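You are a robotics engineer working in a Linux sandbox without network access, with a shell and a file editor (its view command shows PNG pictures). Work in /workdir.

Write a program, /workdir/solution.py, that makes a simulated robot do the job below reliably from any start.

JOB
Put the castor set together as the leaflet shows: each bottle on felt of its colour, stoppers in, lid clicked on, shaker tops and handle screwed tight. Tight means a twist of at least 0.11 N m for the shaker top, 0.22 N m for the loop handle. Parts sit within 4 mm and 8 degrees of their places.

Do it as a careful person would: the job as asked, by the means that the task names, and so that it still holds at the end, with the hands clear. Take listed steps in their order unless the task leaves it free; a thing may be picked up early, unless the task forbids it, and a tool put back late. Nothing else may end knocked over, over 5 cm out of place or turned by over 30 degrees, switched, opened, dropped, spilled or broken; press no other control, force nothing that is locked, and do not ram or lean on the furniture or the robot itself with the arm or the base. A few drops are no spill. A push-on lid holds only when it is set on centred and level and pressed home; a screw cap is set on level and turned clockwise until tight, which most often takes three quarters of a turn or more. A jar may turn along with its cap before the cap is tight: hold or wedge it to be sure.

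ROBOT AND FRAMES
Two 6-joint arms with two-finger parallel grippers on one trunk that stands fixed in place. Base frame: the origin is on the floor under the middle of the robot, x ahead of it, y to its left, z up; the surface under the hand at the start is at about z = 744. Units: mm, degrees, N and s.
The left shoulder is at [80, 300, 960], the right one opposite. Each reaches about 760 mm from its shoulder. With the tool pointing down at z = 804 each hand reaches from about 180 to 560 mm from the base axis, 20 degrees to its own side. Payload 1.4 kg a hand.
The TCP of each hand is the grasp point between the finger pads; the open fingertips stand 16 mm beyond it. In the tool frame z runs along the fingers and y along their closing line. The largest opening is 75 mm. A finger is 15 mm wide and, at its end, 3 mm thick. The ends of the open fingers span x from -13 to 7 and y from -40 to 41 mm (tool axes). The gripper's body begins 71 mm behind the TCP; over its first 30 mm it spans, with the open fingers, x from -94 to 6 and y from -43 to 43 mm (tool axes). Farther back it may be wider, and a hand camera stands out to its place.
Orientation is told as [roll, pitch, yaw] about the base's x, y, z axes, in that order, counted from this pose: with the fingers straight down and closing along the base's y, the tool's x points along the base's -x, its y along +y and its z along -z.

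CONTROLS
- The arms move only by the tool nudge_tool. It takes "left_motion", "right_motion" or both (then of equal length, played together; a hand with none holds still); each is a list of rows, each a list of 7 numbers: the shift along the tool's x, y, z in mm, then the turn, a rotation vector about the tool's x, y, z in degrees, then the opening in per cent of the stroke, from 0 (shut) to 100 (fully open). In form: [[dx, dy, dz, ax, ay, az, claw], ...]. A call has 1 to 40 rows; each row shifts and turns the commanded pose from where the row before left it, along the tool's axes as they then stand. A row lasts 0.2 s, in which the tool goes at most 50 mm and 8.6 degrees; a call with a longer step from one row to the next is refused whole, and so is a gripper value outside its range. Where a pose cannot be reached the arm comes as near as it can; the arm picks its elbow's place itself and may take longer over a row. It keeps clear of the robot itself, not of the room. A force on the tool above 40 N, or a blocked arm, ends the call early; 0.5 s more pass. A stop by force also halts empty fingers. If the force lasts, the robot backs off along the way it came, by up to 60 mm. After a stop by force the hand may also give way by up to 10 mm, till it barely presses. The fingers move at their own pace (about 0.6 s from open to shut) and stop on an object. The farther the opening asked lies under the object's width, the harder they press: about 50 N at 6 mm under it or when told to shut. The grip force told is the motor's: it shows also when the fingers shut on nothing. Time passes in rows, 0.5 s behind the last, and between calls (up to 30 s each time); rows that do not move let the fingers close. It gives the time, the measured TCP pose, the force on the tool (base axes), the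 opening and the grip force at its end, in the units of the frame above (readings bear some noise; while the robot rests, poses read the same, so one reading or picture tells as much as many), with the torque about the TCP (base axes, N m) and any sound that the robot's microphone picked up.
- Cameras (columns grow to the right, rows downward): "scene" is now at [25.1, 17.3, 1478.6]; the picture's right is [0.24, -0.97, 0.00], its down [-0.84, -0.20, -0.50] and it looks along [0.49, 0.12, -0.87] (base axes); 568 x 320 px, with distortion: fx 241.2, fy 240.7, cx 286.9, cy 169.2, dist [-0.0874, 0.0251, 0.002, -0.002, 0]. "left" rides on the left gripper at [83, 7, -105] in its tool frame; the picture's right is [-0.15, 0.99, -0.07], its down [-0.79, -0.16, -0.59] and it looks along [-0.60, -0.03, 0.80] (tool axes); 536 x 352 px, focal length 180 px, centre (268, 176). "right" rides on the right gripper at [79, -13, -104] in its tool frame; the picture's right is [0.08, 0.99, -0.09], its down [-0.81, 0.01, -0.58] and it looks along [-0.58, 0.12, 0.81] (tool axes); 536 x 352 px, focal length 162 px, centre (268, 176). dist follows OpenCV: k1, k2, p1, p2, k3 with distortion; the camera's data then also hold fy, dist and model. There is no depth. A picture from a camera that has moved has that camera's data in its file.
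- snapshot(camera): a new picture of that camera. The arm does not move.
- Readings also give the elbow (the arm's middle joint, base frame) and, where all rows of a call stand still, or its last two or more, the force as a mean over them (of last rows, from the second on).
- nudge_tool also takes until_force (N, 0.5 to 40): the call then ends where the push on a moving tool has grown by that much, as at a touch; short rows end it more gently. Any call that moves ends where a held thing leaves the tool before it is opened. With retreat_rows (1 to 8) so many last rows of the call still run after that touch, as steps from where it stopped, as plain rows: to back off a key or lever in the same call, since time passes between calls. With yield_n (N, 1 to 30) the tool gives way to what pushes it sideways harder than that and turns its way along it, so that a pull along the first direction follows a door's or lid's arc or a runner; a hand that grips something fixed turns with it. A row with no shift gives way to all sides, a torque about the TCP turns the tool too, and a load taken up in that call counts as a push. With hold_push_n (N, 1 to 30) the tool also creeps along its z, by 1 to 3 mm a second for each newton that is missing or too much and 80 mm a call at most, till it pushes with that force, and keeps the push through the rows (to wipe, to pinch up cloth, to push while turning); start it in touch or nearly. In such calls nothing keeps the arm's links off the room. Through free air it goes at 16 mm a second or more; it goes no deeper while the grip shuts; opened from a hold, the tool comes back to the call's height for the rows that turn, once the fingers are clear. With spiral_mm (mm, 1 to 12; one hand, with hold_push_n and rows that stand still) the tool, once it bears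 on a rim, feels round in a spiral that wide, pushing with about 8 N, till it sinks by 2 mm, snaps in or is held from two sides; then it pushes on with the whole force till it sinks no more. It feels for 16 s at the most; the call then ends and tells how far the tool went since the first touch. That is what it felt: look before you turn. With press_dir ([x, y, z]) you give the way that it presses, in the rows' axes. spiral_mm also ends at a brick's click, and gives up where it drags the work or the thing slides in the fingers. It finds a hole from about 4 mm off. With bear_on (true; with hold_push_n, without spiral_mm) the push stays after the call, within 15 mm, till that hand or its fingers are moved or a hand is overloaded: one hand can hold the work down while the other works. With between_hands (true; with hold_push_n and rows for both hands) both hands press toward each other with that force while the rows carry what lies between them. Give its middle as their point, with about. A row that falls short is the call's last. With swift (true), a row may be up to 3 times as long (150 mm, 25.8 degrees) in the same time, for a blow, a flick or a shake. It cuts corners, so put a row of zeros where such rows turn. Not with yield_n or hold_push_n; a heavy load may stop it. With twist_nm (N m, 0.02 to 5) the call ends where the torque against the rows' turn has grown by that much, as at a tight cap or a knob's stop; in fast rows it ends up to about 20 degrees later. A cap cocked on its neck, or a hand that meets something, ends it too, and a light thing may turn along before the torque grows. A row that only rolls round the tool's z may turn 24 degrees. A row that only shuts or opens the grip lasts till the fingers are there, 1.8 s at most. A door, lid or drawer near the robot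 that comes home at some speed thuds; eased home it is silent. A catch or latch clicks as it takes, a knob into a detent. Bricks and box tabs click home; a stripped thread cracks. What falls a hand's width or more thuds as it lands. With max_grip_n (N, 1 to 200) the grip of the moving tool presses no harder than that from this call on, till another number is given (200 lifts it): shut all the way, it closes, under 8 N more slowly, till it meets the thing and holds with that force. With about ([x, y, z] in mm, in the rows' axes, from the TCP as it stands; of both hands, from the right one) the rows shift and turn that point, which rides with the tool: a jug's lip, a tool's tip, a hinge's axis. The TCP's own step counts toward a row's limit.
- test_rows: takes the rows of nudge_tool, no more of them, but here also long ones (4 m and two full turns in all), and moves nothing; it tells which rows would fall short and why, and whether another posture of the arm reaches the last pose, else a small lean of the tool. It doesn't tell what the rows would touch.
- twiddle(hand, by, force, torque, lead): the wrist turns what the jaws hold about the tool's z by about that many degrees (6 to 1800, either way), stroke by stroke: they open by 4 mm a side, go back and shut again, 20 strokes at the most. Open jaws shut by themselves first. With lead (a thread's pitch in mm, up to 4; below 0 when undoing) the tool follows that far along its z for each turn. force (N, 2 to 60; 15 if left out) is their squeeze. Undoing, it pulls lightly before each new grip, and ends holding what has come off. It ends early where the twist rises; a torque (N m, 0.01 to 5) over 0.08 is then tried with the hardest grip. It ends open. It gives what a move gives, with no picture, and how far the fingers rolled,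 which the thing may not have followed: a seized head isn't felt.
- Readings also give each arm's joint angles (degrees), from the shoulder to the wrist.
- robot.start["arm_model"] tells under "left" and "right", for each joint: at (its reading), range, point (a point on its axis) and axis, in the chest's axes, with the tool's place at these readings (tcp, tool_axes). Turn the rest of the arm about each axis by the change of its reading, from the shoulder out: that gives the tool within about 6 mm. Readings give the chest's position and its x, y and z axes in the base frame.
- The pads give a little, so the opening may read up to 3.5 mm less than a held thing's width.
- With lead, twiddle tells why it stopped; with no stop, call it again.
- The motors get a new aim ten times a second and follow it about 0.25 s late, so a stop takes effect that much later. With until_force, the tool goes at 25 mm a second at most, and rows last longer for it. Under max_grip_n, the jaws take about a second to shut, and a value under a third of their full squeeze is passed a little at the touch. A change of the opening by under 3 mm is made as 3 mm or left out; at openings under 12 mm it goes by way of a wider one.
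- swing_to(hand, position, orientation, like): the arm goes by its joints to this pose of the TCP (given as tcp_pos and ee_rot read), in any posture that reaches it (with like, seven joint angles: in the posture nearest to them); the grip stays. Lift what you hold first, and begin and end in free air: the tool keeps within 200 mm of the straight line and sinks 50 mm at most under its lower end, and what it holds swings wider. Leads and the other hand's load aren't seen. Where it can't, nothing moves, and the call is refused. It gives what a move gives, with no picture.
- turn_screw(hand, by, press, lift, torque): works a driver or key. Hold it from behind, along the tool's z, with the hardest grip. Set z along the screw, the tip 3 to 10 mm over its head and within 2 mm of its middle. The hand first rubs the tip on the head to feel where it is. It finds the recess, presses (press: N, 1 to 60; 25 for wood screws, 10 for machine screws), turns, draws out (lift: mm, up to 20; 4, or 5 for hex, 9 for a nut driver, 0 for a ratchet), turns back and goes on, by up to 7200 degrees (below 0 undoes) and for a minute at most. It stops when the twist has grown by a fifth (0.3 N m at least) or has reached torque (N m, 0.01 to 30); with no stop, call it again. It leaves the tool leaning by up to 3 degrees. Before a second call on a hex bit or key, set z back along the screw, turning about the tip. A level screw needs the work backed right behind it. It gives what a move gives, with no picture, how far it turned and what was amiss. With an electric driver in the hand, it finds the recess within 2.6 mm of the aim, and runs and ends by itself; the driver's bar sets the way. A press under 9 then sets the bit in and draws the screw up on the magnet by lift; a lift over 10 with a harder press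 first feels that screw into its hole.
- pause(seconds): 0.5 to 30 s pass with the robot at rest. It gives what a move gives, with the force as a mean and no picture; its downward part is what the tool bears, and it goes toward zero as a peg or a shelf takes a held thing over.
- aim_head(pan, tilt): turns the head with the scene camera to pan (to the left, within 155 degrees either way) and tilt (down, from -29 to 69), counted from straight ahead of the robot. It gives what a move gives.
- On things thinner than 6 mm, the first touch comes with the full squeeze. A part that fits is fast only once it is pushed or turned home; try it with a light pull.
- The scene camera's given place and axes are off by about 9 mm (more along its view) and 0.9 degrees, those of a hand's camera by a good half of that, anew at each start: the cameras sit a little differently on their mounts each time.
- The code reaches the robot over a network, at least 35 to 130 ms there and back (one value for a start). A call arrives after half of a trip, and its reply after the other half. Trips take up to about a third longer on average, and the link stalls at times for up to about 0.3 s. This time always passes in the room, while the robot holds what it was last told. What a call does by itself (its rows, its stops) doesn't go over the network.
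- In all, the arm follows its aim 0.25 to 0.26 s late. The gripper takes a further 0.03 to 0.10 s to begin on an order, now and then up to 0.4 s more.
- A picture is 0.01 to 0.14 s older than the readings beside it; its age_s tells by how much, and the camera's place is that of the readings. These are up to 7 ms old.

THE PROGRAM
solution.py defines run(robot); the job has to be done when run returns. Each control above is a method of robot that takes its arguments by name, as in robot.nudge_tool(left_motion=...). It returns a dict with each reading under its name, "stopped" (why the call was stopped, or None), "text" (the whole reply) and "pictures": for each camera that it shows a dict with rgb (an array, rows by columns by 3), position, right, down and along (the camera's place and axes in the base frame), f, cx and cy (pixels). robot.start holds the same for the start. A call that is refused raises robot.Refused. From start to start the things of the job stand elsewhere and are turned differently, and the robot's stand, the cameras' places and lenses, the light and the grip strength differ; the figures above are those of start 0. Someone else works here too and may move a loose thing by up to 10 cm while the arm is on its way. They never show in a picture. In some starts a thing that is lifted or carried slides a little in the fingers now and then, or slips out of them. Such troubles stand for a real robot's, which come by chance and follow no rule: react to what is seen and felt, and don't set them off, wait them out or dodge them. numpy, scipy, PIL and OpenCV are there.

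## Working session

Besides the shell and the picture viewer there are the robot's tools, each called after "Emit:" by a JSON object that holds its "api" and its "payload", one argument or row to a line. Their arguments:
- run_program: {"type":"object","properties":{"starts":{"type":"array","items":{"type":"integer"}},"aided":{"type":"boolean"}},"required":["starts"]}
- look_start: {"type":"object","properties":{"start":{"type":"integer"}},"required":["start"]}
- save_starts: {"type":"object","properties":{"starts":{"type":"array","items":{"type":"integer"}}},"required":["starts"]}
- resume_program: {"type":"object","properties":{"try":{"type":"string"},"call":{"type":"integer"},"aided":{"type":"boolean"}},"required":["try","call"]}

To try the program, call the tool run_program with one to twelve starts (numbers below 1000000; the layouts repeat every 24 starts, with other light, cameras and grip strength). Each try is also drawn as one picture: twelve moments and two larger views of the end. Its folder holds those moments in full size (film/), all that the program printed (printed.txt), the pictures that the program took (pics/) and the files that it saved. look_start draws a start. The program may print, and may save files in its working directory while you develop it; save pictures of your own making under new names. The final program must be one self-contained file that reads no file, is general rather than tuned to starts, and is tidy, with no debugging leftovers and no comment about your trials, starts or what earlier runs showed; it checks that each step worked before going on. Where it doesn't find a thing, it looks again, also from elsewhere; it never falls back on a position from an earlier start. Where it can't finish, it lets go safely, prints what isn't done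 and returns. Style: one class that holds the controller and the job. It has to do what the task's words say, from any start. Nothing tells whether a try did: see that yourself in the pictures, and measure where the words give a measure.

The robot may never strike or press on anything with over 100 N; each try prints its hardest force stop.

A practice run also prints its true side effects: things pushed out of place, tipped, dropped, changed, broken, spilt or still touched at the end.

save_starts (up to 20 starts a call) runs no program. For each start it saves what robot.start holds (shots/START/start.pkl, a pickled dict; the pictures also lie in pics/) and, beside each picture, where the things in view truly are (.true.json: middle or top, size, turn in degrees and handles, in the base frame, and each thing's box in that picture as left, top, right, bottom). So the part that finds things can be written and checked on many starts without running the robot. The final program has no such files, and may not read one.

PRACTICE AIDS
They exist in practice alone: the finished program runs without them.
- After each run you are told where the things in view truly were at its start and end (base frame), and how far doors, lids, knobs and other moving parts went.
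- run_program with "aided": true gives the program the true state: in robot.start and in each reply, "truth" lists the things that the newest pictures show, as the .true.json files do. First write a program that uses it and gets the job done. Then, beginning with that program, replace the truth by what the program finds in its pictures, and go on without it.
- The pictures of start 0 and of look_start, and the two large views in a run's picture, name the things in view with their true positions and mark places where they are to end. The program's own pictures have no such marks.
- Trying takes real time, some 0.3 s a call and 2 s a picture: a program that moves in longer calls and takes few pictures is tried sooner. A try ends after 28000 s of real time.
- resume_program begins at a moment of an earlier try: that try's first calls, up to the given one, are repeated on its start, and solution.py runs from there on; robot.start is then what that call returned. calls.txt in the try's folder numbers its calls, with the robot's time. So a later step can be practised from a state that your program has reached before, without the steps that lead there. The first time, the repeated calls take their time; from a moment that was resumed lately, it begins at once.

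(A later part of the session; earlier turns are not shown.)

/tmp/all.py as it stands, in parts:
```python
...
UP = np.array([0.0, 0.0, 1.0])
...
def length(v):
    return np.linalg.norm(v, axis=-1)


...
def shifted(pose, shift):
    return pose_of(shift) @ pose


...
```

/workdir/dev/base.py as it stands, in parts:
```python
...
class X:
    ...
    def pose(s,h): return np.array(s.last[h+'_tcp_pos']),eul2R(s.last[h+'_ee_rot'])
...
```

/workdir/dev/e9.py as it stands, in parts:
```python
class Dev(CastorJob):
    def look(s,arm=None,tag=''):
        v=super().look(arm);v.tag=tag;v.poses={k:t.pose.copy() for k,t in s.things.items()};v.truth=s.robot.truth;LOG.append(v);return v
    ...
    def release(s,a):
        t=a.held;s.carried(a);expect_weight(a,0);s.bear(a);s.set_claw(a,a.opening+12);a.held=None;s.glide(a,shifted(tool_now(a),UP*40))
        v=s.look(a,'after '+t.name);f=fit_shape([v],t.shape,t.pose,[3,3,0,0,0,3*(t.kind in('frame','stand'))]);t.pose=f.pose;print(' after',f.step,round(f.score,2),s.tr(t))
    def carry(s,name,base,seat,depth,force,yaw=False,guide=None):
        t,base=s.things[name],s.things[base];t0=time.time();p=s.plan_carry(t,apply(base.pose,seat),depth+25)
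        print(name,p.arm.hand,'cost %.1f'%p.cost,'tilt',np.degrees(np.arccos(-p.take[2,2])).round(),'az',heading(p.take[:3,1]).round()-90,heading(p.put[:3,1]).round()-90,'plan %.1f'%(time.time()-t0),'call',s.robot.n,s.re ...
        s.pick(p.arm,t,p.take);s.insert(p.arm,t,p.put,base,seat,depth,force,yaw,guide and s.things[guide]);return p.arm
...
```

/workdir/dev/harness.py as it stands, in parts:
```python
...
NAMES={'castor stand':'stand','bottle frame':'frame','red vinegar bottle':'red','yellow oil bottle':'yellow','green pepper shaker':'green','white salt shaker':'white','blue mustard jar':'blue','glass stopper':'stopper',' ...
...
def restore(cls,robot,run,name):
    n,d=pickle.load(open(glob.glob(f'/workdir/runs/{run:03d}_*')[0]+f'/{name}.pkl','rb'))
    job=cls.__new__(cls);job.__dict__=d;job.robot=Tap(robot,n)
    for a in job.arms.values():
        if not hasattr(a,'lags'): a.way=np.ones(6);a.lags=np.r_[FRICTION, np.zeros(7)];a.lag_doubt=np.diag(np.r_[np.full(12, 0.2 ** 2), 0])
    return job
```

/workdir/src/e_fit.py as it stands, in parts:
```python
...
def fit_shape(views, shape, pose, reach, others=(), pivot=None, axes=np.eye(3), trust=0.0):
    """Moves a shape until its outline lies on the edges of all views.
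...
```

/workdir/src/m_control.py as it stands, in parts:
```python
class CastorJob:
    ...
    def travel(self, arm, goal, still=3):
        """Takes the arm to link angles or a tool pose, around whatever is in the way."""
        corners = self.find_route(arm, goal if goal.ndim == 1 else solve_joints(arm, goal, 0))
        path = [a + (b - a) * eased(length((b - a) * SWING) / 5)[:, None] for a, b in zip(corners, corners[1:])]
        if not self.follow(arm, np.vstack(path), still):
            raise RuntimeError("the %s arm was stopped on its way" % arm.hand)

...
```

```bash
cd /workdir && cat src/m_control.py src/n_hand.py
```

```text
class CastorJob:
    """Controls both arms and does the job.  A step that cannot go on raises RuntimeError."""

    def __init__(self, robot):
        self.robot = robot
        self.arms = {hand: make_arm(robot.start, hand) for hand in HANDS}
        self.reading = robot.start
        self.sounds = ""
        self.random = np.random.default_rng(1)
        self.table, self.scale = 744.0, 1.0
        self.things, self.views = {}, []
        self.scenery = skin_of([box((100, 145), (-450, 450), (860, 905))] + [
            lathe([(55, -20), (55, 90)], arm.points[0])[0] for arm in self.arms.values()], 12)

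    # ------------------------------------------------------------ moving the arms

    def note(self, reading):
        self.reading = reading
        self.sounds += reading["text"]
        for arm in self.arms.values():
            arm.motors, arm.opening = read_motors(arm, reading), reading[arm.hand + "_grip_width"]

    def drive(self, arm, aims, still=0, **options):
        """Gives the motors one aim per row.  Returns False if the robot cut the motion short."""
        rows = []
        for arm.aim in aims:
            start, end = arm.command, chain(arm, arm.aim)[0]
            whole = inverse(start) @ end
            count = int(max(length(whole[:3, 3]) / 49, length(turn_of(whole[:3, :3])) / 8.5)) + 1
            for pose in blend(start, end, np.arange(1, count + 1) / count):
                step, arm.command = inverse(arm.command) @ pose, pose
                rows.append([*step[:3, 3], *turn_of(step[:3, :3])])
        rows = [[*map(float, row), float(100 * arm.claw / FULL_OPENING)] for row in rows + [[0] * 6] * still]
        for first in range(0, len(rows), 40):
            self.note(self.robot.nudge_tool(**{arm.hand + "_motion": rows[first:first + 40]}, **options))
            if self.reading["stopped"] or any(word in self.reading["text"] for word in ("out of reach", "would meet")):
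                self.take_command(arm)
                return False
        return True

    def take_command(self, arm):
        """Makes the commanded pose known again after the robot has changed it."""
        arm.aim, arm.command = arm.motors.copy(), read_pose(self.reading, arm.hand)
        self.note(self.robot.swing_to(hand=arm.hand, position=self.reading[arm.hand + "_tcp_pos"],
                                      orientation=self.reading[arm.hand + "_ee_rot"]))

    def follow(self, arm, path, still=2, force=0.0, free=True):
        """Moves through link angles, one set per row, with each motor leading by its friction."""
        aims, reached, run = [], joints_now(arm), np.zeros(6)
        for q in path:
            moves = np.abs(q - reached) > np.where(arm.way * (q - reached) > 0, 0.03, 0.15)
            way = np.where(moves, np.sign(q - reached), arm.way)
            run = run * (way == arm.way) + moves * np.abs(q - reached)
            arm.way, reached = way, np.where(moves, q, reached)
            lead = way * friction(arm, q) * np.where(run > 0, 1, HOLDING_LEAD)
            aims.append(aim_for(arm, q, lead + (push_lag(arm, q, -UP * force, PAD) if force else 0)))
        doubt = min(np.abs(path[-1] - joints_now(arm)).max() / 20, 1)
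        arm.lag_doubt += doubt * np.diag(np.r_[np.full(6, 0.04), 0.04, 0.1, 0.1, 0.1, 0.05, 0.05, 0] ** 2)
        done = self.drive(arm, aims, still)
        if done and free and still:
            learn_lags(arm, run > RUN_UP)
        return done

    def glide(self, arm, goal, speed=8.0, **options):
        """Moves the tool along a straight line, at about that many mm per row."""
        now = tool_now(arm)
        far = max(length(goal[:3, 3] - now[:3, 3]), 3 * length(turn_of(goal[:3, :3] @ now[:3, :3].T)))
        path = solve_joints(arm, blend(now, goal, eased(far / speed)), -3)
        if np.isnan(path).any():
            raise RuntimeError("a pose is out of reach")
        return self.follow(arm, path, **options)

    def settle(self, arm, goal, local=PAD, within=1.0, tries=7, fresh=False):
        """Brings a point of the tool to within so many mm sideways of where the goal has it.

        A sticking joint makes no small steps, so the joints that are off back away and come again.
        """
        q = solve_joints(arm, goal, -3)
        if np.isnan(q[0]):
            raise RuntimeError("a pose is out of reach")
        jac = tool_jacobian(arm, q, local)
        step, allowed = run_up(jac), vec(within, within, within + 0.7, 1.2, 1.2, 1.2)
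        for attempt in range(tries):
            now = joints_now(arm)
            off = sum(group * (length(jac @ ((q - now) * group) / allowed) > 1 or fresh and not attempt)
                      for group in (PITCH_JOINTS, ~PITCH_JOINTS)) > 0
            if not off.any():
                break
            arm.way = np.where(off, np.sign(step), arm.way)
            lead = arm.way * friction(arm, q)
            aims = [aim_for(arm, np.where(off, q - step * back, now), lead * np.where(off, side, HOLDING_LEAD))
                    for back, side in ((1, -1), (1, -1), (1, 1), (0, 1))]
            if self.drive(arm, aims, 2):
                learn_lags(arm, off)
        return jac @ (q - joints_now(arm))

    def bear(self, arm, force=0.0, still=1):
        """Presses down with a force without moving; with none, the arm rests on its friction."""
        q = joints_now(arm)
        aim = aim_for(arm, q, push_lag(arm, q, -UP * force, PAD) + self.holding_lead(arm) * ~PITCH_JOINTS)
        self.drive(arm, np.linspace(arm.aim, aim, 2 + int(force / 8))[1:], still)

    def holding_lead(self, arm):
        return HOLDING_LEAD * arm.way * friction(arm, arm.motors)

    def dip(self, arm, depth, push=1.0):
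        """Lowers the tool by the shoulder alone, which keeps it on its line.  Returns False at a touch."""
        level = tool_now(arm)[2, 3] - depth
        for extra in (0.1, 0.5 * push, push):
            q, lead = joints_now(arm), self.holding_lead(arm)
            q[1] -= (tool_now(arm)[2, 3] - level) / tool_jacobian(arm, q)[2, 1]
            arm.way[1], lead[1] = 1, friction(arm, q)[1] + extra
            self.drive(arm, [aim_for(arm, q, lead)], 1)
            if tool_now(arm)[2, 3] < level + 1:
                return True
        return False

    def set_claw(self, arm, opening, **options):
        arm.claw = float(np.clip(opening, 0, FULL_OPENING))
        self.drive(arm, [], 2, **options)

    # ------------------------------------------------------------ keeping clear

    def obstacles(self, arm, without=()):
        other = self.arms[OTHER[arm.hand]]
        centres, radii = arm_balls(other, joints_now(other)[None], other.opening)
        shell = unit(box(*[(-1, -0.3, 0.3, 1)] * 3))
        clouds = [apply(thing.pose, thing.shape.skin) for thing in self.things.values()
                  if thing.pose is not None and all(thing is not x for x in (arm.held, *without))]
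        return cKDTree(np.vstack(clouds + [self.scenery, *(centres[0, :, None] + radii[:, None, None] * shell)[radii > 9]]))

    def clearance(self, arm, path, obstacles, opening, cargo=None):
        """Room around the arm at each set of link angles; -1000 where these are out of reach."""
        room = np.full(path.shape[:-1], -1000.0)
        valid = ~np.isnan(path[..., 0])
        if valid.any():
            centres, radii = arm_balls(arm, path[valid], opening, cargo)
            gaps = np.minimum(obstacles.query(centres, 1, 0.05, distance_upper_bound=70)[0],
                              centres[..., 2] - self.table + TABLE_LEEWAY)
            room[valid] = (gaps - radii).min(1)
        return room

    def find_route(self, arm, goal):
        """Corner points, as link angles, of the shortest free way to the goal."""
        ends = np.array([joints_now(arm), goal])
        obstacles, cargo = self.obstacles(arm), cargo_of(arm.held, arm.grip)
        nodes = list(ends)
        for q, pose in zip(ends, tool_at(arm, ends)):
            inwards = -bearing(q[0] * arm.axes[0, 2])
            nodes += list(solve_joints(arm, shifted(pose, [UP * up + inwards * back for up, back in DETOURS])))
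            nodes.append(np.r_[q[0], PARKED[1:]])
        nodes = np.array([q for q in nodes if not np.isnan(q[0])])
        tips = tool_at(arm, ends)[:, :3, 3]
        room = self.clearance(arm, ends, obstacles, arm.claw, cargo)
        cost = length((nodes[:, None] - nodes) * SWING) + 3
        checked = set()
        while True:
            before, route = dijkstra(cost, indices=0, return_predecessors=True)[1], [1]
            if before[1] < 0:
                raise RuntimeError("no free way for the %s arm" % arm.hand)
            while route[0]:
                route.insert(0, before[route[0]])
            for leg in set(zip(route, route[1:])) - checked:
                path = np.linspace(*nodes[list(leg)], int(cost[leg] / 1.7) + 2)
                gone = length(tool_at(arm, path)[:, None, :3, 3] - tips)
                needed = np.minimum(28, (np.minimum(room, 14) - 2 + 0.3 * np.maximum(gone - 25, 0)).min(1))
                checked.add(leg)
                if (self.clearance(arm, path, obstacles, arm.claw, cargo) < needed).any():
                    cost[leg] = cost[leg[::-1]] = np.inf
                    break
            else:
                return nodes[route]

    def travel(self, arm, goal, still=3):
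        """Takes the arm to link angles or a tool pose, around whatever is in the way."""
        corners = self.find_route(arm, goal if goal.ndim == 1 else solve_joints(arm, goal, 0))
        path = [a + (b - a) * eased(length((b - a) * SWING) / 5)[:, None] for a, b in zip(corners, corners[1:])]
        if not self.follow(arm, np.vstack(path), still):
            raise RuntimeError("the %s arm was stopped on its way" % arm.hand)

    def park(self, arm):
        if np.abs(joints_now(arm) - PARKED).max() > 5:
            self.travel(arm, PARKED, 0)

    def look(self, arm=None):
        camera = arm.hand if arm else "scene"
        return make_view(self.robot.snapshot(camera=camera)["pictures"][camera], arm)

    # ------------------------------------------------------------ taking and setting down

    def rate_poses(self, arm, poses, opening, rise, without=()):
        """The cost of coming down on each of the tool poses; infinite where that is not possible."""
        paths = solve_joints(arm, np.array([shifted(poses, UP * h) for h in (0, rise / 2, rise)]), 5)
        paths[:, np.isnan(paths).any((0, -1))] = np.nan
        room = self.clearance(arm, paths, self.obstacles(arm, without), opening).min(0)
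        spare = np.minimum(paths - arm.cal[:6] - arm.limits[:, 0], arm.limits[:, 1] - paths + arm.cal[:6]).min((0, -1))
        cost = 40 / np.clip(room, 1, 16) + 10 / np.minimum(spare, 20) + np.abs(paths[0, ..., 5]) / 120
        return np.where(room > 2, cost, np.inf)

    def plan_carry(self, thing, foot, rise):
        """The best arm and tool poses to take a part and bring it to a place, or None."""
        opening = GRIPS[thing.kind][1] * self.scale
        takes, puts = (grasp_poses(thing.kind, at, self.scale) for at in (thing.pose[:3, 3], foot))
        plans = []
        for arm in self.arms.values():
            take = self.rate_poses(arm, takes, opening + 16, 45, [thing])
            put = self.rate_poses(arm, puts, opening + 10, rise, [thing])
            for i, tilt in enumerate(TILTS[:, 0]):
                plans.append(Record(arm=arm, take=takes[i, take[i].argmin()], put=puts[i, put[i].argmin()],
                                    cost=take[i].min() + put[i].min() + ((tilt - 8) / 25) ** 2))
        plan = min(plans, key=lambda p: p.cost)
        return plan if plan.cost < np.inf else None

    def others(self, thing):
        return [x for x in self.things.values() if x is not thing and x.pose is not None
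                and length(x.pose[:3, 3] - thing.pose[:3, 3]) < 160]

    def carried(self, arm):
        arm.held.pose = tool_now(arm) @ arm.grip
        return arm.held.pose
```

```bash
cd /workdir && cat mk.sh dev/harness.py dev/e6.py dev/e9.py dev/lib.py dev/util.py tr.py
```

```text
#!/bin/bash
cd /workdir; if [ -z "$1" ]; then cat src/[a-z]_*.py > solution.py; else cat src/[a-y]_*.py dev/harness.py dev/$1.py > solution.py; fi; python3 -m py_compile solution.py && wc -l solution.py


import pickle,time,os,glob,traceback,sys
np.set_printoptions(suppress=True,linewidth=200,precision=1)
NAMES={'castor stand':'stand','bottle frame':'frame','red vinegar bottle':'red','yellow oil bottle':'yellow','green pepper shaker':'green','white salt shaker':'white','blue mustard jar':'blue','glass stopper':'stopper','shaker top':'top','mustard lid':'lid','loop handle':'handle','stopper holder':'holder'}
class Tap:
    def __init__(s,robot,n=0): s.r=robot;s.n=n;s.start=robot.start;s.Refused=robot.Refused;s.truth=[];s.keep(robot.start)
    def keep(s,r):
        t=r.get('truth')
        if t: s.truth=t['things'] if isinstance(t,dict) else t
    def __getattr__(s,k):
        def f(**kw):
            s.n+=1;r=getattr(s.r,k)(**kw);s.keep(r)
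            extra=[l for l in r['text'].split('\n') if l and not l.startswith(('time_s','left_','right_','chest','head'))]
            if k=='nudge_tool' and (r['stopped'] or len(extra)>1 or any(w in r['text'] for w in('reach','sound','heard','click','thud'))): print('   !!',s.n,r['stopped'],' | '.join(extra)[:400])
            return r
        return f
def save(job,name):
    r,job.robot=job.robot,None;rd=job.reading;job.reading={k:v for k,v in rd.items() if k!='pictures'}
    for v in job.views: v.edges={}
    pickle.dump((r.n,job.__dict__),open(name+'.pkl','wb'));job.robot=r;print('CHECKPOINT',name,'call',r.n,'t',rd['time_s'])
def restore(cls,robot,run,name):
    n,d=pickle.load(open(glob.glob(f'/workdir/runs/{run:03d}_*')[0]+f'/{name}.pkl','rb'))
    job=cls.__new__(cls);job.__dict__=d;job.robot=Tap(robot,n)
    for a in job.arms.values():
        if not hasattr(a,'lags'): a.way=np.ones(6);a.lags=np.r_[FRICTION, np.zeros(7)];a.lag_doubt=np.diag(np.r_[np.full(12, 0.2 ** 2), 0])
    return job
def run(robot):
    s=CastorJob(Tap(robot));rng=s.random;T=list(s.robot.truth);t0=time.time()
    for a in s.arms.values(): s.park(a);print(tool_now(a)[:3,3])
    s.views.append(s.look());T=list(s.robot.truth)
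    for h,a in s.arms.items():
        sg=SIDE[h];Q=[]
        while len(Q)<22:
            q=solve_joints(a,pose_of([rng.uniform(330,520),sg*rng.uniform(-50,350),rng.uniform(910,1000)],tool_axes(-sg*25+rng.uniform(-65,65),rng.uniform(-20,35),rng.uniform(-25,25))),6)
            if not np.isnan(q[0]): Q.append(q)
        while Q:
            q=Q.pop(int(np.argmin(length((np.array(Q)-a.motors)*SWING))));s.travel(a,q);s.views.append(s.look(a))
        s.park(a)
    print(time.time()-t0)
    s.W,n=calibrate(list(s.arms.values()),s.views); print(n)
    s.T=T;st=[t for t in T if t['name']=='castor stand'][0];s.scale=st['size'][0]/180;s.table=st['foot_top_z'][0]
    KIND=dict(red='bottle',yellow='bottle',green='shaker',white='shaker',blue='jar')
    A=[];B=[]
    for t in T:
        n=NAMES.get(t['name']);k=KIND.get(n,n)
        if k not in SHAPES or k=='handle': continue
        o=vec(*t['centre'][:2],s.table);vs=[v for v in s.views[1:] if length(v.pose[:3,3]-o)<420]
        f=fit_shape(vs,SHAPES[k],pose_of(o,rotation(UP*(t['yaw']+54))*s.scale),[9,9,9,0,0,4*(k in('stand','frame'))]);print(n,len(vs),f.step,round(f.score,2))
        if n in s.things: n+='2'
        s.things[n]=Record(name=n,kind=k,shape=SHAPES[k],pose=f.pose)
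        if k!='frame' and len(vs)>5: A.append(f.pose[:3,3]);B.append(o)
    A=np.array(A);B=np.array(B);r=Rotation.align_vectors(B-B.mean(0),A-A.mean(0))[0];print(r.as_rotvec(degrees=True),(r.apply(A-A.mean(0))+B.mean(0)-B).std(0))
    G=pose_of(B.mean(0)-r.apply(A.mean(0)),r.as_matrix())
    for a in s.arms.values():
        N=G@arm_base(a);a.cal[BASE_TURN]=turn_of(N[:3,:3]);a.cal[BASE_SHIFT]=apply(N,a.points[0])-a.points[0];print(a.cal)
    for t in s.things.values(): t.pose[:3,3]=apply(G,t.pose[:3,3])
    for v in s.views: place_view(v)
    save(s,'cal')
    a=s.arms['right'];log=[];s.set_claw(a,0)
    for p,az,tl in (((470,-330,0),0,10),((400,-380,0),60,25)):
        P=pose_of(vec(*p)+UP*(s.table+50),tool_axes(az,tl));s.travel(a,P)
        for i in range(6):
            Gl=shifted(P,rng.uniform(-10,10,3));s.learn_friction(a,*s.glide(a,Gl));e0=s.settle(a,Gl,tries=0);n0=s.robot.n;e=s.settle(a,Gl,within=.7,tries=12);print('settle',e0,e,s.robot.n-n0,a.friction.round(2).tolist())
        for z in (25,20,17,14,11,8):
            ex,w=s.glide(a,shifted(P,UP*(z-50)),3);print(z,tool_now(a)[:3,3]-P[:3,3]+UP*50,ex,w,s.reading['right_wrist_force'])
        q=joints_now(a);P0=tool_now(a)
        for F,tq in [((0,0,-f),(0,0,0)) for f in (3,6,10,15,20,25,30,20)]+[((5,0,-20),(0,0,0)),((-5,0,-20),(0,0,0)),((0,5,-20),(0,0,0)),((0,-5,-20),(0,0,0)),((0,0,-10),(0,0,0)),((0,0,-2),(0,0,0))]:
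            a.drag*=0;s.follow(a,[q],4,F,tq);r=s.reading;T_,pp,ax=chain(a,a.motors);tau=jacobian(pp,ax,T_[:3,3]).T@np.r_[np.degrees(r['right_wrist_force'])/1000,r['right_wrist_torque']]
            N=tool_now(a);print(F,r['right_wrist_force'],r['right_wrist_torque'],'d',N[:3,3]-P0[:3,3],turn_of(N[:3,:3]@P0[:3,:3].T),'lag',(a.aim-a.motors).round(2).tolist(),'tau',tau.round(2).tolist())
        s.glide(a,P)
    print(s.reading['text'])
class Dev(CastorJob):
    def look(s,arm=None,tag=''):
        v=super().look(arm);v.tag=tag;v.poses={k:t.pose.copy() for k,t in s.things.items()};v.truth=s.robot.truth;LOG.append(v);return v
    def tr(s,t):
        c=[x for x in s.robot.truth if NAMES.get(x['name'])==t.name.rstrip('2')]
        if not c: return ''
        m=apply(t.pose,[0,0,t.shape.height/2]);x=min(c,key=lambda x:length(m-x['centre']));return f"est-true {m-x['centre']} tilt {x['tilt']} yaw {x['yaw']} {x['foot_top_z']}"
    def pick(s,a,t,P):
        w=GRIPS[t.kind][1]*s.scale;a.claw=w+18;s.park(s.arms[OTHER[a.hand]]);yaw=3*(t.kind in('frame','stand'))
        s.travel(a,shifted(P,UP*45));vs=[s.look(a,'hover '+t.name)]
        f=fit_shape(vs,t.shape,t.pose,[8,8,0,0,0,yaw]);t.pose=f.pose;P=shifted(P,f.step[:3]);0 and print(' hover fit',f.step,round(f.score,2),s.tr(t))
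        s.glide(a,P);n=s.robot.n;e0=s.settle(a,P,tries=0);e=s.settle(a,P,within=1.5);0 and print(' at',e0,e,s.robot.n-n)
        vs=[s.look(a,'at '+t.name)];f=fit_shape(vs,t.shape,t.pose,[3,3,0,0,0,yaw]);t.pose=f.pose;print(' at fit',f.step,round(f.score,2))
        s.bear(a,still=0);T0=tool_now(a);s.set_claw(a,0);T=tool_now(a);print(' width',a.opening,w,'moved',T[:3,3]-T0[:3,3])
        g=inverse(T)@t.pose;c=apply(g,[0,0,GRIPS[t.kind][0]+8]);ax=unit(g[:3,2]);0 and print(' off',c,ax)
        a.grip=shifted(turned(g,turn_between(ax,unit(ax*[1,0,1])),c),[0,-c[1],0]);a.held=t
        expect_weight(a,dict(frame=3,bottle=1.3,shaker=1.2,jar=1.2,stand=7).get(t.kind,.3))
        s.glide(a,shifted(P,UP*40));0 and print(' lift',a.lags,s.reading[a.hand+'_wrist_force'],a.opening);s.carried(a)
        v=s.look(a,'held '+t.name);f=fit_shape([v],t.shape,t.pose,[3,3,0]);0 and print(' held fit',f.step,round(f.score,2),s.tr(t))
    def level(s,a,P,foot,yaw=None):
        G=P@a.grip;P=turned(P,turn_between(unit(G[:3,2]),UP),G[:3,3])
        if yaw is not None: P=turned(P,UP*wrap(yaw-heading((P@a.grip)[:3,0]),72),G[:3,3])
        return shifted(P,foot-G[:3,3])
    def insert(s,a,t,P,base,seat,depth,force,yaw=False,guide=None):
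        guide=guide or base
        goal=lambda:s.level(a,P,np.r_[apply(guide.pose,seat)[:2],apply(base.pose,seat)[2]],heading(base.pose[:3,0]) if yaw else None)
        depth*=s.scale;s.travel(a,shifted(goal(),UP*(depth+25)));s.carried(a);v=s.look(a,'over '+t.name)
        f=fit_shape([v],guide.shape,guide.pose,[4,4,0,0,0,3*(guide.kind in('stand','frame'))],[x for x in s.others(guide) if x.kind!='stand']);guide.pose=f.pose;print(' base fit',f.step,round(f.score,2),s.tr(guide))
        f=fit_shape([v],t.shape,t.pose,[3,3,0]);0 and print(' held fit',f.step,round(f.score,2),s.tr(t))
        G=goal();foot=(G@a.grip)[:3,3];rel=lambda:(s.carried(a)[:3,3]-foot,turn_between(UP,unit(t.pose[:3,2]))[:2])
        for off in [(0,0,0),(1.5,0,0),(-1.5,0,0),(0,1.5,0),(0,-1.5,0)]:
            q=solve_joints(a,shifted(G,UP*depth+off),0);q[1]+=3/tool_jacobian(a,q)[2,1];H=tool_at(a,q)
            s.glide(a,shifted(H,UP*4),5);n=s.robot.n;e=s.settle(a,H,a.grip[:3,3],.6,fresh=True);print(' settled',e,s.robot.n-n);s.carried(a)
            v=s.look(a,'rim '+t.name);f=fit_shape([v],t.shape,t.pose,[3,3,0]);g=fit_shape([v],guide.shape,guide.pose,[3,3,0],[x for x in s.others(guide) if x.kind!='stand']);print('   held',f.step[:2],round(f.score,2),'guide',g.step[:2],round(g.score,2),s.tr(t))
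            ok=s.dip(a,rel()[0][2]-depth+3.5);print(' dip',ok,rel(),depth,s.reading[a.hand+'_wrist_force'])
            if ok: break
            s.look(a,'stuck '+t.name)
        for i in range(7):
            z=rel()[0][2];s.glide(a,shifted(G,UP*max(z-12,-2)),4,free=False,still=0);print(' down',rel(),s.reading[a.hand+'_wrist_force'])
            if z-rel()[0][2]<1 or rel()[0][2]<1: break
        for F in force: s.bear(a,F);print(' press',F,rel(),s.reading[a.hand+'_wrist_force'])
    def release(s,a):
        t=a.held;s.carried(a);expect_weight(a,0);s.bear(a);s.set_claw(a,a.opening+12);a.held=None;s.glide(a,shifted(tool_now(a),UP*40))
        v=s.look(a,'after '+t.name);f=fit_shape([v],t.shape,t.pose,[3,3,0,0,0,3*(t.kind in('frame','stand'))]);t.pose=f.pose;print(' after',f.step,round(f.score,2),s.tr(t))
    def carry(s,name,base,seat,depth,force,yaw=False,guide=None):
        t,base=s.things[name],s.things[base];t0=time.time();p=s.plan_carry(t,apply(base.pose,seat),depth+25)
        print(name,p.arm.hand,'cost %.1f'%p.cost,'tilt',np.degrees(np.arccos(-p.take[2,2])).round(),'az',heading(p.take[:3,1]).round()-90,heading(p.put[:3,1]).round()-90,'plan %.1f'%(time.time()-t0),'call',s.robot.n,s.reading['time_s'])
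        s.pick(p.arm,t,p.take);s.insert(p.arm,t,p.put,base,seat,depth,force,yaw,guide and s.things[guide]);return p.arm
LOG=[]
def run(robot):
    try: main(robot)
    finally:
        for v in LOG: v.edges={}
        pickle.dump(LOG,open('log.pkl','wb'))

def main(robot):
    s=restore(Dev,robot,14,'bottles');a=s.arms['left'];st=s.things['stand'];vs=[]
    for az,tl in((-80,10),(-40,25),(0,25),(45,15)):
        s.travel(a,pose_of(st.pose[:3,3]+UP*160,tool_axes(az,tl)));vs.append(s.look(a,'set'))
    for n in SEATS: s.things[n].pose=st.pose@pose_of(rotation(-72*UP)@SEATS[n]+UP*16)
    for n in SEATS:
        t=s.things[n];f=fit_shape(vs,t.shape,t.pose,[3,3,0],[s.things[x] for x in SEATS if x!=n]);t.pose=f.pose;print(n,f.step[:3],round(f.score,2),s.tr(t))
    save(s,'seen')
    s.release(s.carry('stopper2','red',UP*89,15,[8,16,25]))
    s.release(s.carry('lid','blue',UP*72,10,[4,8,12,16,20,25,30]))
    save(s,'lid')
    t=s.things['top'];b=s.things['white'];foot=apply(b.pose,UP*80)
    tk=grasp_poses('top',t.pose[:3,3],s.scale);pu=grasp_poses('top',foot,s.scale);c1=s.rate_poses(a,tk,50,45,[t]);c2=s.rate_poses(a,pu,48,30,[t])
    for i in range(6): print(TILTS[i,0],round(c1[i].min(),1),''.join('.' if c>30 else str(min(9,int(c))) for c in c2[i]))
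    i=3;ok=np.nonzero(c2[i]<9)[0];runs=max(np.split(ok,np.nonzero(np.diff(ok)>1)[0]+1),key=len);hi,lo=runs[-1],runs[0]
    s.pick(a,t,tk[i,c1[i].argmin()]);s.insert(a,t,pu[i,hi],b,UP*80,10,[5])
    save(s,'top')
    c=b.pose[:3,3];span=15*(hi-lo)
    def tru():
        x=[min([x for x in s.robot.truth if x['name']==n],key=lambda x:length(c-x['centre'])) for n in('shaker top','white salt shaker')];return [(y['yaw'],y['tilt'],y['foot_top_z'][0]) for y in x]
    for k in range(5):
        P=tool_now(a);P=shifted(P,(c-apply(P,PAD))*[1,1,0]) if k else shifted(P,(c-s.carried(a)[:3,3])*[1,1,0]);tight=False
        for an in range(0,span,15):
            P=shifted(P,UP*(tool_now(a)[2,3]-P[2,3]));m=a.motors
            s.follow(a,solve_joints(a,turned(P,-UP*(an+vec(5,10,15))[:,None],c),-3),1,8,False)
            w=-np.r_[s.reading['left_wrist_force'],s.reading['left_wrist_torque']];N=tool_now(a);Gl=turned(P,-UP*(an+15),c)
            print(k,an+15,'F',w[:3],'tz %.2f'%w[5],'off',apply(N,PAD)-apply(Gl,PAD),'z %.1f'%apply(N,PAD)[2],a.opening,tru())
            if w[5]<-.45 or a.opening<20: tight=True;break
        if tight: break
        s.bear(a);a.held=None;expect_weight(a,0);s.set_claw(a,48);P=shifted(pu[i,hi],np.r_[c[:2],apply(N,PAD)[2]]-apply(pu[i,hi],PAD))
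        s.follow(a,solve_joints(a,turned(P,-UP*(span*(1-eased(span/7)))[:,None],c),-3));print(' back',s.settle(a,P),tru());s.bear(a,0,0);s.set_claw(a,0)
    s.bear(a);a.held=None;s.set_claw(a,48);s.glide(a,shifted(tool_now(a),UP*50));s.look(a,'end')
from util import *
import time,os
_src=''.join(open(f).read() for f in sorted(glob.glob('/workdir/src/[a-y]_*.py')));open('/tmp/all.py','w').write(_src);exec(compile(_src,'/tmp/all.py','exec'))
np.set_printoptions(suppress=True,linewidth=200,precision=2)
def plane(v,o,ex,ey,xr,yr,px,grid=10,gam=.8):
    X,Y=np.meshgrid(np.arange(xr[0],xr[1],1/px),np.arange(yr[1],yr[0],-1/px))
    uv=project(v,o+X[...,None]*ex+Y[...,None]*ey).astype(np.float32)
    im=(255*(cv2.remap(v.rgb,uv,None,cv2.INTER_CUBIC)/255)**gam).astype(np.uint8)
    if grid:
      for x in np.arange(-300,300,grid):
        for y in np.arange(-300,300,grid): cv2.circle(im,(int(round((x-xr[0])*px)),int(round((yr[1]-y)*px))),1,(0,255,255) if x%50 and y%50 else (255,0,255),-1)
    return im
def side(v,o,s,xr,yr,px,grid=10):
    d=unit((o-v.pose[:3,3])*[1,1,0]);return plane(v,o,np.cross(d,UP)*s,UP*s,xr,yr,px,grid)
def overlay(v,items,size=300,pad=12,others=()):
    P=[project(v,outline(v,sh,po,[h for t in others for h in hulls_of(v,t.shape.pieces,t.pose)])[0]) for sh,po in items]
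    A=np.vstack(P)
    if len(A)==0: return np.zeros((size,size,3),np.uint8)
    c=(A.max(0)+A.min(0))/2;k=size/(np.ptp(A,axis=0).max()+2*pad)
    sg=-1 if v.arm else 1
    im=cv2.warpAffine(v.rgb,np.c_[np.eye(2)*k*sg,size/2-sg*k*c],(size,size),flags=cv2.INTER_CUBIC);im=(255*(im/255)**.8).astype(np.uint8)
    for p,col in zip(P,[(0,255,255),(255,0,255),(255,255,0),(0,255,0)]*5):
        u=np.clip(np.round((p-c)*k*sg+size/2).astype(int),0,size-2);im[u[:,1],u[:,0]]=col;im[u[:,1],u[:,0]+1]=col
    return im
import pickle,cv2,numpy as np,glob,sys
sys.path.insert(0,'/workdir/dev')
def load(n):
    d=sorted(glob.glob(f'/workdir/runs/{n:03d}_*'))[0]
    return pickle.load(open(d+'/log.pkl','rb'))
def mont(ims,cols,out='/workdir/v.png',scale=1,label=True):
    h=max(i.shape[0] for i in ims);w=max(i.shape[1] for i in ims)
    o=[]
    for k,i in enumerate(ims):
        c=np.zeros((h,w,3),np.uint8);c[:i.shape[0],:i.shape[1]]=i if i.ndim==3 else i[...,None]
        if scale!=1:c=cv2.resize(c,None,fx=scale,fy=scale,interpolation=cv2.INTER_CUBIC if scale>1 else cv2.INTER_AREA)
        if label: cv2.putText(c,str(k if label is True else label[k]),(3,14),0,0.5,(255,255,0),1)
        o.append(c)
    while len(o)%cols:o.append(o[0]*0)
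    cv2.imwrite(out,np.vstack([np.hstack(o[r:r+cols]) for r in range(0,len(o),cols)])[...,::-1])
def scat(sets,xr,yr,title='',W=300,H=220,gx=.5,gy=.5):
    im=np.full((H,W,3),255,np.uint8)
    f=lambda x,y:(int((x-xr[0])/(xr[1]-xr[0])*W),int(H-(y-yr[0])/(yr[1]-yr[0])*H))
    for x in np.arange(np.ceil(xr[0]/gx)*gx,xr[1],gx): cv2.line(im,f(x,yr[0]),f(x,yr[1]),(90,)*3 if abs(x)<1e-6 else (215,)*3)
    for y in np.arange(np.ceil(yr[0]/gy)*gy,yr[1],gy): cv2.line(im,f(xr[0],y),f(xr[1],y),(90,)*3 if abs(y)<1e-6 else (215,)*3)
    for (xs,ys),c in zip(sets,[(255,0,0),(0,0,255),(255,150,0),(0,170,0),(0,0,0),(200,0,200)]*9):
        for x,y in zip(xs,ys): cv2.circle(im,f(x,y),2,c,-1)
    cv2.rectangle(im,(0,0),(W-1,H-1),(0,0,0));cv2.putText(im,title,(3,14),0,.45,(0,0,0));return im
import json,glob,pickle,numpy as np
def truth(s):
    out=[]
    for c in ['scene','left','right']:
        for t in json.load(open(f'/workdir/shots/{s}/pics/000_{c}.true.json'))['things']:
            if not any(o['name']==t['name'] and o['centre']==t['centre'] for o in out): out.append(t)
    return out
if __name__=='__main__':
  names=['castor stand','bottle frame','loop handle','stopper holder','glass stopper']
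  for n in names:
    print(n)
    for s in range(28 if n!='loop handle' else 40):
        print(s,' | '.join(f"{list(map(int,t['centre']))} {list(map(int,t['size']))} y{t['yaw']:.0f} t{t['tilt']} {list(map(int,t['foot_top_z']))}" for t in truth(s) if t['name']==n).replace(', ',','))
```

View /workdir/start0/pics/000_scene.png

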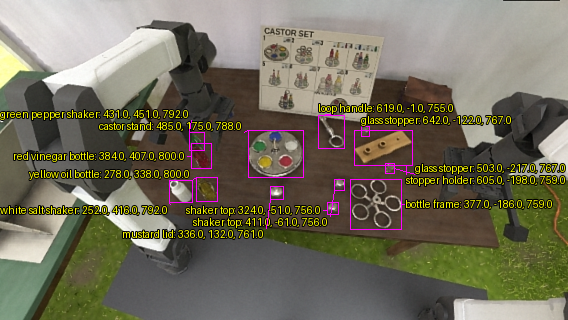

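```bash
cd /workdir && ls runs/016_start0 runs/014_start0 shots/0 shots/0/pics; cat shots/0/pics/*scene*.true.json | head -120; cat dev/e7.py | tail -30
```

```text
runs/014_start0:
bottles.pkl
calls.txt
film
film.png
log.pkl
pics
printed.txt
solution.py

runs/016_start0:
calls.txt
film
film.png
lid.pkl
log.pkl
pics
printed.txt
seen.pkl
solution.py
top.pkl

shots/0:
pics
start.pkl

shots/0/pics:
000_left.json
000_left.png
000_left.true.json
000_right.json
000_right.png
000_right.true.json
000_scene.json
000_scene.png
000_scene.true.json
{"time_s": 0.0, "things": [{"name": "castor stand", "centre": [485.0, 175.0, 788.0], "size": [194.0, 194.0, 89.0], "yaw": 105.0, "tilt": 0, "foot_top_z": [744.0, 833.0], "box": [248, 130, 303, 177]}, {"name": "bottle frame", "centre": [377.0, -186.0, 759.0], "size": [162.0, 159.0, 30.0], "yaw": 10.0, "tilt": 0, "foot_top_z": [744.0, 774.0], "box": [350, 179, 401, 229]}, {"name": "red vinegar bottle", "centre": [384.0, 407.0, 800.0], "size": [41.0, 41.0, 112.0], "yaw": 62.0, "tilt": 0, "foot_top_z": [744.0, 856.0], "box": [191, 143, 211, 168]}, {"name": "yellow oil bottle", "centre": [278.0, 338.0, 800.0], "size": [41.0, 41.0, 112.0], "yaw": -9.0, "tilt": 0, "foot_top_z": [744.0, 856.0], "box": [196, 177, 217, 201]}, {"name": "green pepper shaker", "centre": [431.0, 451.0, 792.0], "size": [41.0, 41.0, 97.0], "yaw": 131.0, "tilt": 0, "foot_top_z": [744.0, 841.0], "box": [189, 132, 204, 150]}, {"name": "white salt shaker", "centre": [252.0, 416.0, 792.0], "size": [41.0, 41.0, 97.0], "yaw": 66.0, "tilt": 0, "foot_top_z": [744.0, 841.0], "box": [169, 180, 192, 202]}, {"name": "blue mustard jar", "centre": [616.0, 405.0, 788.0], "size": [41.0, 41.0, 88.0], "yaw": -3.0, "tilt": 0, "foot_top_z": [744.0, 832.0]}, {"name": "glass stopper", "centre":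 [642.0, -122.0, 767.0], "size": [24.0, 23.0, 47.0], "yaw": 47.0, "tilt": 0, "foot_top_z": [744.0, 791.0], "box": [361, 126, 369, 136]}, {"name": "glass stopper", "centre": [503.0, -217.0, 767.0], "size": [24.0, 23.0, 47.0], "yaw": -47.0, "tilt": 0, "foot_top_z": [744.0, 791.0], "box": [385, 163, 394, 173]}, {"name": "shaker top", "centre": [411.0, -61.0, 756.0], "size": [34.0, 34.0, 25.0], "yaw": 122.0, "tilt": 0, "foot_top_z": [744.0, 769.0], "box": [334, 179, 344, 190]}, {"name": "shaker top", "centre": [324.0, -51.0, 756.0], "size": [34.0, 34.0, 25.0], "yaw": -51.0, "tilt": 0, "foot_top_z": [744.0, 769.0], "box": [327, 202, 338, 214]}, {"name": "mustard lid", "centre": [336.0, 132.0, 761.0], "size": [41.0, 41.0, 36.0], "yaw": -24.0, "tilt": 0, "foot_top_z": [744.0, 779.0], "box": [270, 186, 283, 199]}, {"name": "loop handle", "centre": [619.0, -1.0, 755.0], "size": [57.0, 26.0, 149.0], "yaw": -53.0, "tilt": 92, "foot_top_z": [739.0, 770.0], "box": [318, 115, 344, 148]}, {"name": "stopper holder", "centre": [605.0, -198.0, 759.0], "size": [215.0, 65.0, 30.0], "yaw": -52.0, "tilt": 0, "foot_top_z": [744.0, 774.0], "box": [354, 130, 412, 165]}]}            s.glide(a,shifted(H,UP*4),5);n=s.robot.n;e=s.settle(a,H,a.grip[:3,3],.6,fresh=True);print(' settled',e,s.robot.n-n);s.carried(a)
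            v=s.look(a,'rim '+t.name);f=fit_shape([v],t.shape,t.pose,[3,3,0]);g=fit_shape([v],guide.shape,guide.pose,[3,3,0],[x for x in s.others(guide) if x.kind!='stand']);print('   held',f.step[:2],round(f.score,2),'guide',g.step[:2],round(g.score,2),s.tr(t))
            ok=s.dip(a,rel()[0][2]-depth+3.5);print(' dip',ok,rel(),depth,s.reading[a.hand+'_wrist_force'])
            if ok: break
            s.look(a,'stuck '+t.name)
        for i in range(7):
            z=rel()[0][2];s.glide(a,shifted(G,UP*max(z-12,-2)),4,free=False,still=0);print(' down',rel(),s.reading[a.hand+'_wrist_force'])
            if z-rel()[0][2]<1 or rel()[0][2]<1: break
        for F in force: s.bear(a,F);print(' press',F,rel(),s.reading[a.hand+'_wrist_force'])
    def release(s,a):
        t=a.held;s.carried(a);expect_weight(a,0);s.bear(a);s.set_claw(a,a.opening+12);a.held=None;s.glide(a,shifted(tool_now(a),UP*40))
        v=s.look(a,'after '+t.name);f=fit_shape([v],t.shape,t.pose,[3,3,0,0,0,3*(t.kind in('frame','stand'))]);t.pose=f.pose;print(' after',f.step,round(f.score,2),s.tr(t))
    def carry(s,name,base,seat,depth,force,yaw=False,guide=None):
        t,base=s.things[name],s.things[base];t0=time.time();p=s.plan_carry(t,apply(base.pose,seat),depth+25)
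        print(name,p.arm.hand,'cost %.1f'%p.cost,'tilt',np.degrees(np.arccos(-p.take[2,2])).round(),'az',heading(p.take[:3,1]).round()-90,heading(p.put[:3,1]).round()-90,'plan %.1f'%(time.time()-t0),'call',s.robot.n,s.reading['time_s'])
        s.pick(p.arm,t,p.take);s.insert(p.arm,t,p.put,base,seat,depth,force,yaw,guide and s.things[guide]);return p.arm
LOG=[]
def run(robot):
    try: main(robot)
    finally:
        for v in LOG: v.edges={}
        pickle.dump(LOG,open('log.pkl','wb'))
#MAIN
def main(robot):
    s=restore(Dev,robot,11,'cal')
    s.scenery=np.vstack([s.scenery,s.W[(s.W[:,2]>s.table+15)&(s.W[:,0]>560)&(s.W[:,0]<900)]])
    for a in s.arms.values(): s.park(a)
    s.release(s.carry('frame','stand',UP*45,38,[8],True))
    for n in ('yellow','red','blue','white','green'): s.release(s.carry(n,'stand',SEATS[n]+UP*20,34,[8],guide='frame'))
    save(s,'bottles')
```

```bash
cd /workdir && python3 - <<'E'
s=open('dev/e9.py').read()
head=s[:s.index('def main(robot):')]
head=head.replace("""        f=fit_shape(vs,t.shape,t.pose,[8,8,0,0,0,yaw]);t.pose""","""        c=[x for x in s.robot.truth if NAMES.get(x['name'])==t.name.rstrip('2')];x=min(c,key=lambda x:length(t.pose[:2,3]-x['centre'][:2]));d=np.r_[x['centre'][:2]-t.pose[:2,3],0]
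        if length(d)>7: print(' MOVED',d);t.pose=shifted(t.pose,d);P=shifted(P,d);s.travel(a,shifted(P,UP*45));vs=[s.look(a,'hover '+t.name)]
        f=fit_shape(vs,t.shape,t.pose,[8,8,0,0,0,yaw]);t.pose""")
head=head.replace("        g=inverse(T)@t.pose;c=","        assert abs(a.opening-w)<5\n        g=inverse(T)@t.pose;c=")
open('dev/devhead.py','w').write(head)
main=s[s.index('def main(robot):'):]
i=main.index("    s.release(s.carry('lid'")
main="def main(robot):\n    s=restore(Dev,robot,16,'seen');a=s.arms['left'];st=s.things['stand']\n"+main[i:]
open('dev/e10.py','w').write(head+main)
E
./mk.sh e10
```

```text
1126 solution.py
```

Emit:
{"api": "resume_program", "payload": {
  "try": "016_start0",
  "call": 264,
  "aided": true
}}

```text
start 0: the program ran to its end; ended at 702 s after 169 calls; force stops 0; side effects: none; picture: runs/017_start0/film.png
truly, at the start (base frame, mm): castor stand middle [485.0, 175.0, 788.0], turned 105.0 degrees; bottle frame middle [377.0, -186.0, 759.0], turned 10.0 degrees; red vinegar bottle middle [384.0, 407.0, 800.0], turned 62.0 degrees; yellow oil bottle middle [278.0, 338.0, 800.0], turned -9.0 degrees; green pepper shaker middle [431.0, 451.0, 792.0], turned 131.0 degrees; white salt shaker middle [252.0, 416.0, 792.0], turned 66.0 degrees; blue mustard jar middle [616.0, 405.0, 788.0], turned -3.0 degrees; glass stopper middle [642.0, -122.0, 767.0], turned 47.0 degrees; glass stopper middle [503.0, -217.0, 767.0], turned -47.0 degrees; shaker top middle [411.0, -61.0, 756.0], turned 122.0 degrees; shaker top middle [324.0, -51.0, 756.0], turned -51.0 degrees; mustard lid middle [336.0, 132.0, 761.0], turned -24.0 degrees; loop handle middle [619.0, -1.0, 755.0], turned -53.0 degrees; stopper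 holder middle [605.0, -198.0, 759.0], turned -52.0 degrees
truly, at the end (base frame, mm): castor stand middle [485.0, 175.0, 788.0], turned 105.0 degrees; bottle frame middle [487.0, 170.0, 808.0], turned 33.0 degrees; red vinegar bottle middle [429.0, 196.0, 817.0], turned 16.0 degrees; yellow oil bottle middle [488.0, 234.0, 817.0], turned -46.0 degrees; green pepper shaker middle [541.0, 191.0, 809.0], turned 176.0 degrees; white salt shaker middle [448.0, 128.0, 809.0], turned -48.0 degrees; blue mustard jar middle [517.0, 126.0, 805.0], turned -18.0 degrees; glass stopper middle [642.0, -122.0, 767.0], turned 47.0 degrees; glass stopper middle [503.0, -217.0, 767.0], turned -47.0 degrees; shaker top middle [448.0, 128.0, 861.0], turned -13.0 degrees; shaker top middle [324.0, -51.0, 756.0], turned -51.0 degrees; mustard lid middle [517.0, 126.0, 856.0], turned -24.0 degrees; loop handle middle [619.0, -1.0, 755.0], turned -53.0 degrees; leaflet middle [786.0, 94.0, 876.0], turned -85.0 degrees; stopper holder middle [605.0, -198.0, 759.0], turned -52.0 degrees

3 75 F [-3.8  3.6 -6.8] tz -0.08 off [-0.2 -0.6  0.1] z 864.2 33.2 [(-57.0, 0, 850.0), (-43.0, 0, 761.0)]
3 90 F [-3.8  2.6 -4.4] tz -0.13 off [-0.5 -0.6 -0.4] z 863.8 33.2 [(-72.0, 0, 850.0), (-43.0, 0, 761.0)]
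3 105 F [ 4.3 -1.2 -8.3] tz -0.14 off [ 0.3 -1.   0.2] z 864.0 33.2 [(-87.0, 0, 849.0), (-43.0, 0, 761.0)]
3 120 F [ 4.8 -1.2 -7.5] tz -0.10 off [ 0.  -0.9 -0.5] z 863.5 33.2 [(-102.0, 0, 849.0), (-43.0, 0, 761.0)]
3 135 F [ 4.5 -0.9 -7.5] tz -0.10 off [-0.4 -1.1  0.1] z 863.7 33.2 [(-117.0, 0, 849.0), (-43.0, 0, 761.0)]
3 150 F [ 4.1 -1.4 -7. ] tz -0.06 off [-0.1 -0.8 -0.1] z 863.6 33.2 [(-132.0, 0, 849.0), (-44.0, 0, 761.0)]
3 165 F [ 4.9 -1.4 -6.9] tz -0.11 off [ 0.2 -0.4 -0.3] z 863.4 33.2 [(-147.0, 0, 849.0), (-44.0, 0, 761.0)]
3 180 F [ 6.3 -1.2 -7.5] tz -0.11 off [-0.3 -0.5 -0.2] z 863.3 33.2 [(-162.0, 0, 849.0), (-44.0, 0, 761.0)]
3 195 F [ 5.2 -2.2 -7.6] tz -0.09 off [-0.2 -0.2 -0.1] z 863.2 33.2 [(-177.0, 0, 849.0), (-44.0, 0, 761.0)]
 back [ 0.4 -0.1 -1.4 -0.1 -0.2  0.1] [(-178.0, 0, 849.0), (-44.0, 0, 761.0)]
4 15 F [-4.   3.3 -6.4] tz -0.03 off [-0.2 -0.2 -0.5] z 864.3 32.5 [(168.0, 0, 849.0), (-45.0, 0, 761.0)]
4 30 F [-4.4  2.7 -7.8] tz -0.08 off [ 0.1 -0.4 -0.1] z 864.2 32.5 [(153.0, 0, 849.0), (-46.0, 0, 761.0)]
4 45 F [-4.5  2.4 -7.5] tz -0.09 off [-0.1 -0.8  0.1] z 864.3 32.5 [(137.0, 0, 849.0), (-46.0, 0, 761.0)]
4 60 F [-3.9  2.5 -7.1] tz -0.09 off [ 0.3 -1.3 -0.2] z 864.1 32.5 [(123.0, 0, 849.0), (-46.0, 0, 761.0)]
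4 75 F [-4.4  3.3 -6.6] tz -0.08 off [ 0.2 -0.9 -0.1] z 864.0 32.5 [(108.0, 0, 849.0), (-46.0, 0, 761.0)]
4 90 F [-4.5  3.7 -7.1] tz -0.10 off [-0.  -1.1  0.1] z 864.1 32.5 [(93.0, 0, 848.0), (-47.0, 0, 761.0)]
4 105 F [ 1.6 -0.8 -2.3] tz -0.08 off [-0.2 -1.1  0.2] z 864.2 32.5 [(78.0, 0, 848.0), (-47.0, 0, 761.0)]
4 120 F [ 4.7 -0.3 -7.1] tz -0.10 off [-0.1 -1.5 -0.4] z 863.8 32.5 [(62.0, 0, 848.0), (-47.0, 0, 761.0)]
4 135 F [ 4.6 -1.5 -8.4] tz -0.12 off [-0.  -1.1 -0.1] z 863.7 32.5 [(47.0, 0, 848.0), (-47.0, 0, 761.0)]
4 150 F [ 4.5 -0.5 -7. ] tz -0.13 off [-0.1 -1.3 -0.2] z 863.5 32.5 [(32.0, 0, 848.0), (-47.0, 0, 761.0)]
4 165 F [ 5.2 -1.3 -7.6] tz -0.08 off [-0.4 -0.9 -0.1] z 863.4 32.5 [(17.0, 0, 848.0), (-48.0, 0, 761.0)]
4 180 F [ 6.  -1.3 -8.3] tz -0.13 off [-0.6 -0.9 -0.2] z 863.3 32.5 [(2.0, 0, 848.0), (-48.0, 0, 761.0)]
4 195 F [ 4.9 -1.5 -6.5] tz -0.06 off [-0.6 -0.8 -0.1] z 863.3 32.5 [(-13.0, 0, 848.0), (-48.0, 0, 761.0)]
 back [-0.2 -0.4  0.1 -0.2 -0.1  0.2] [(-13.0, 0, 848.0), (-48.0, 0, 761.0)]
```

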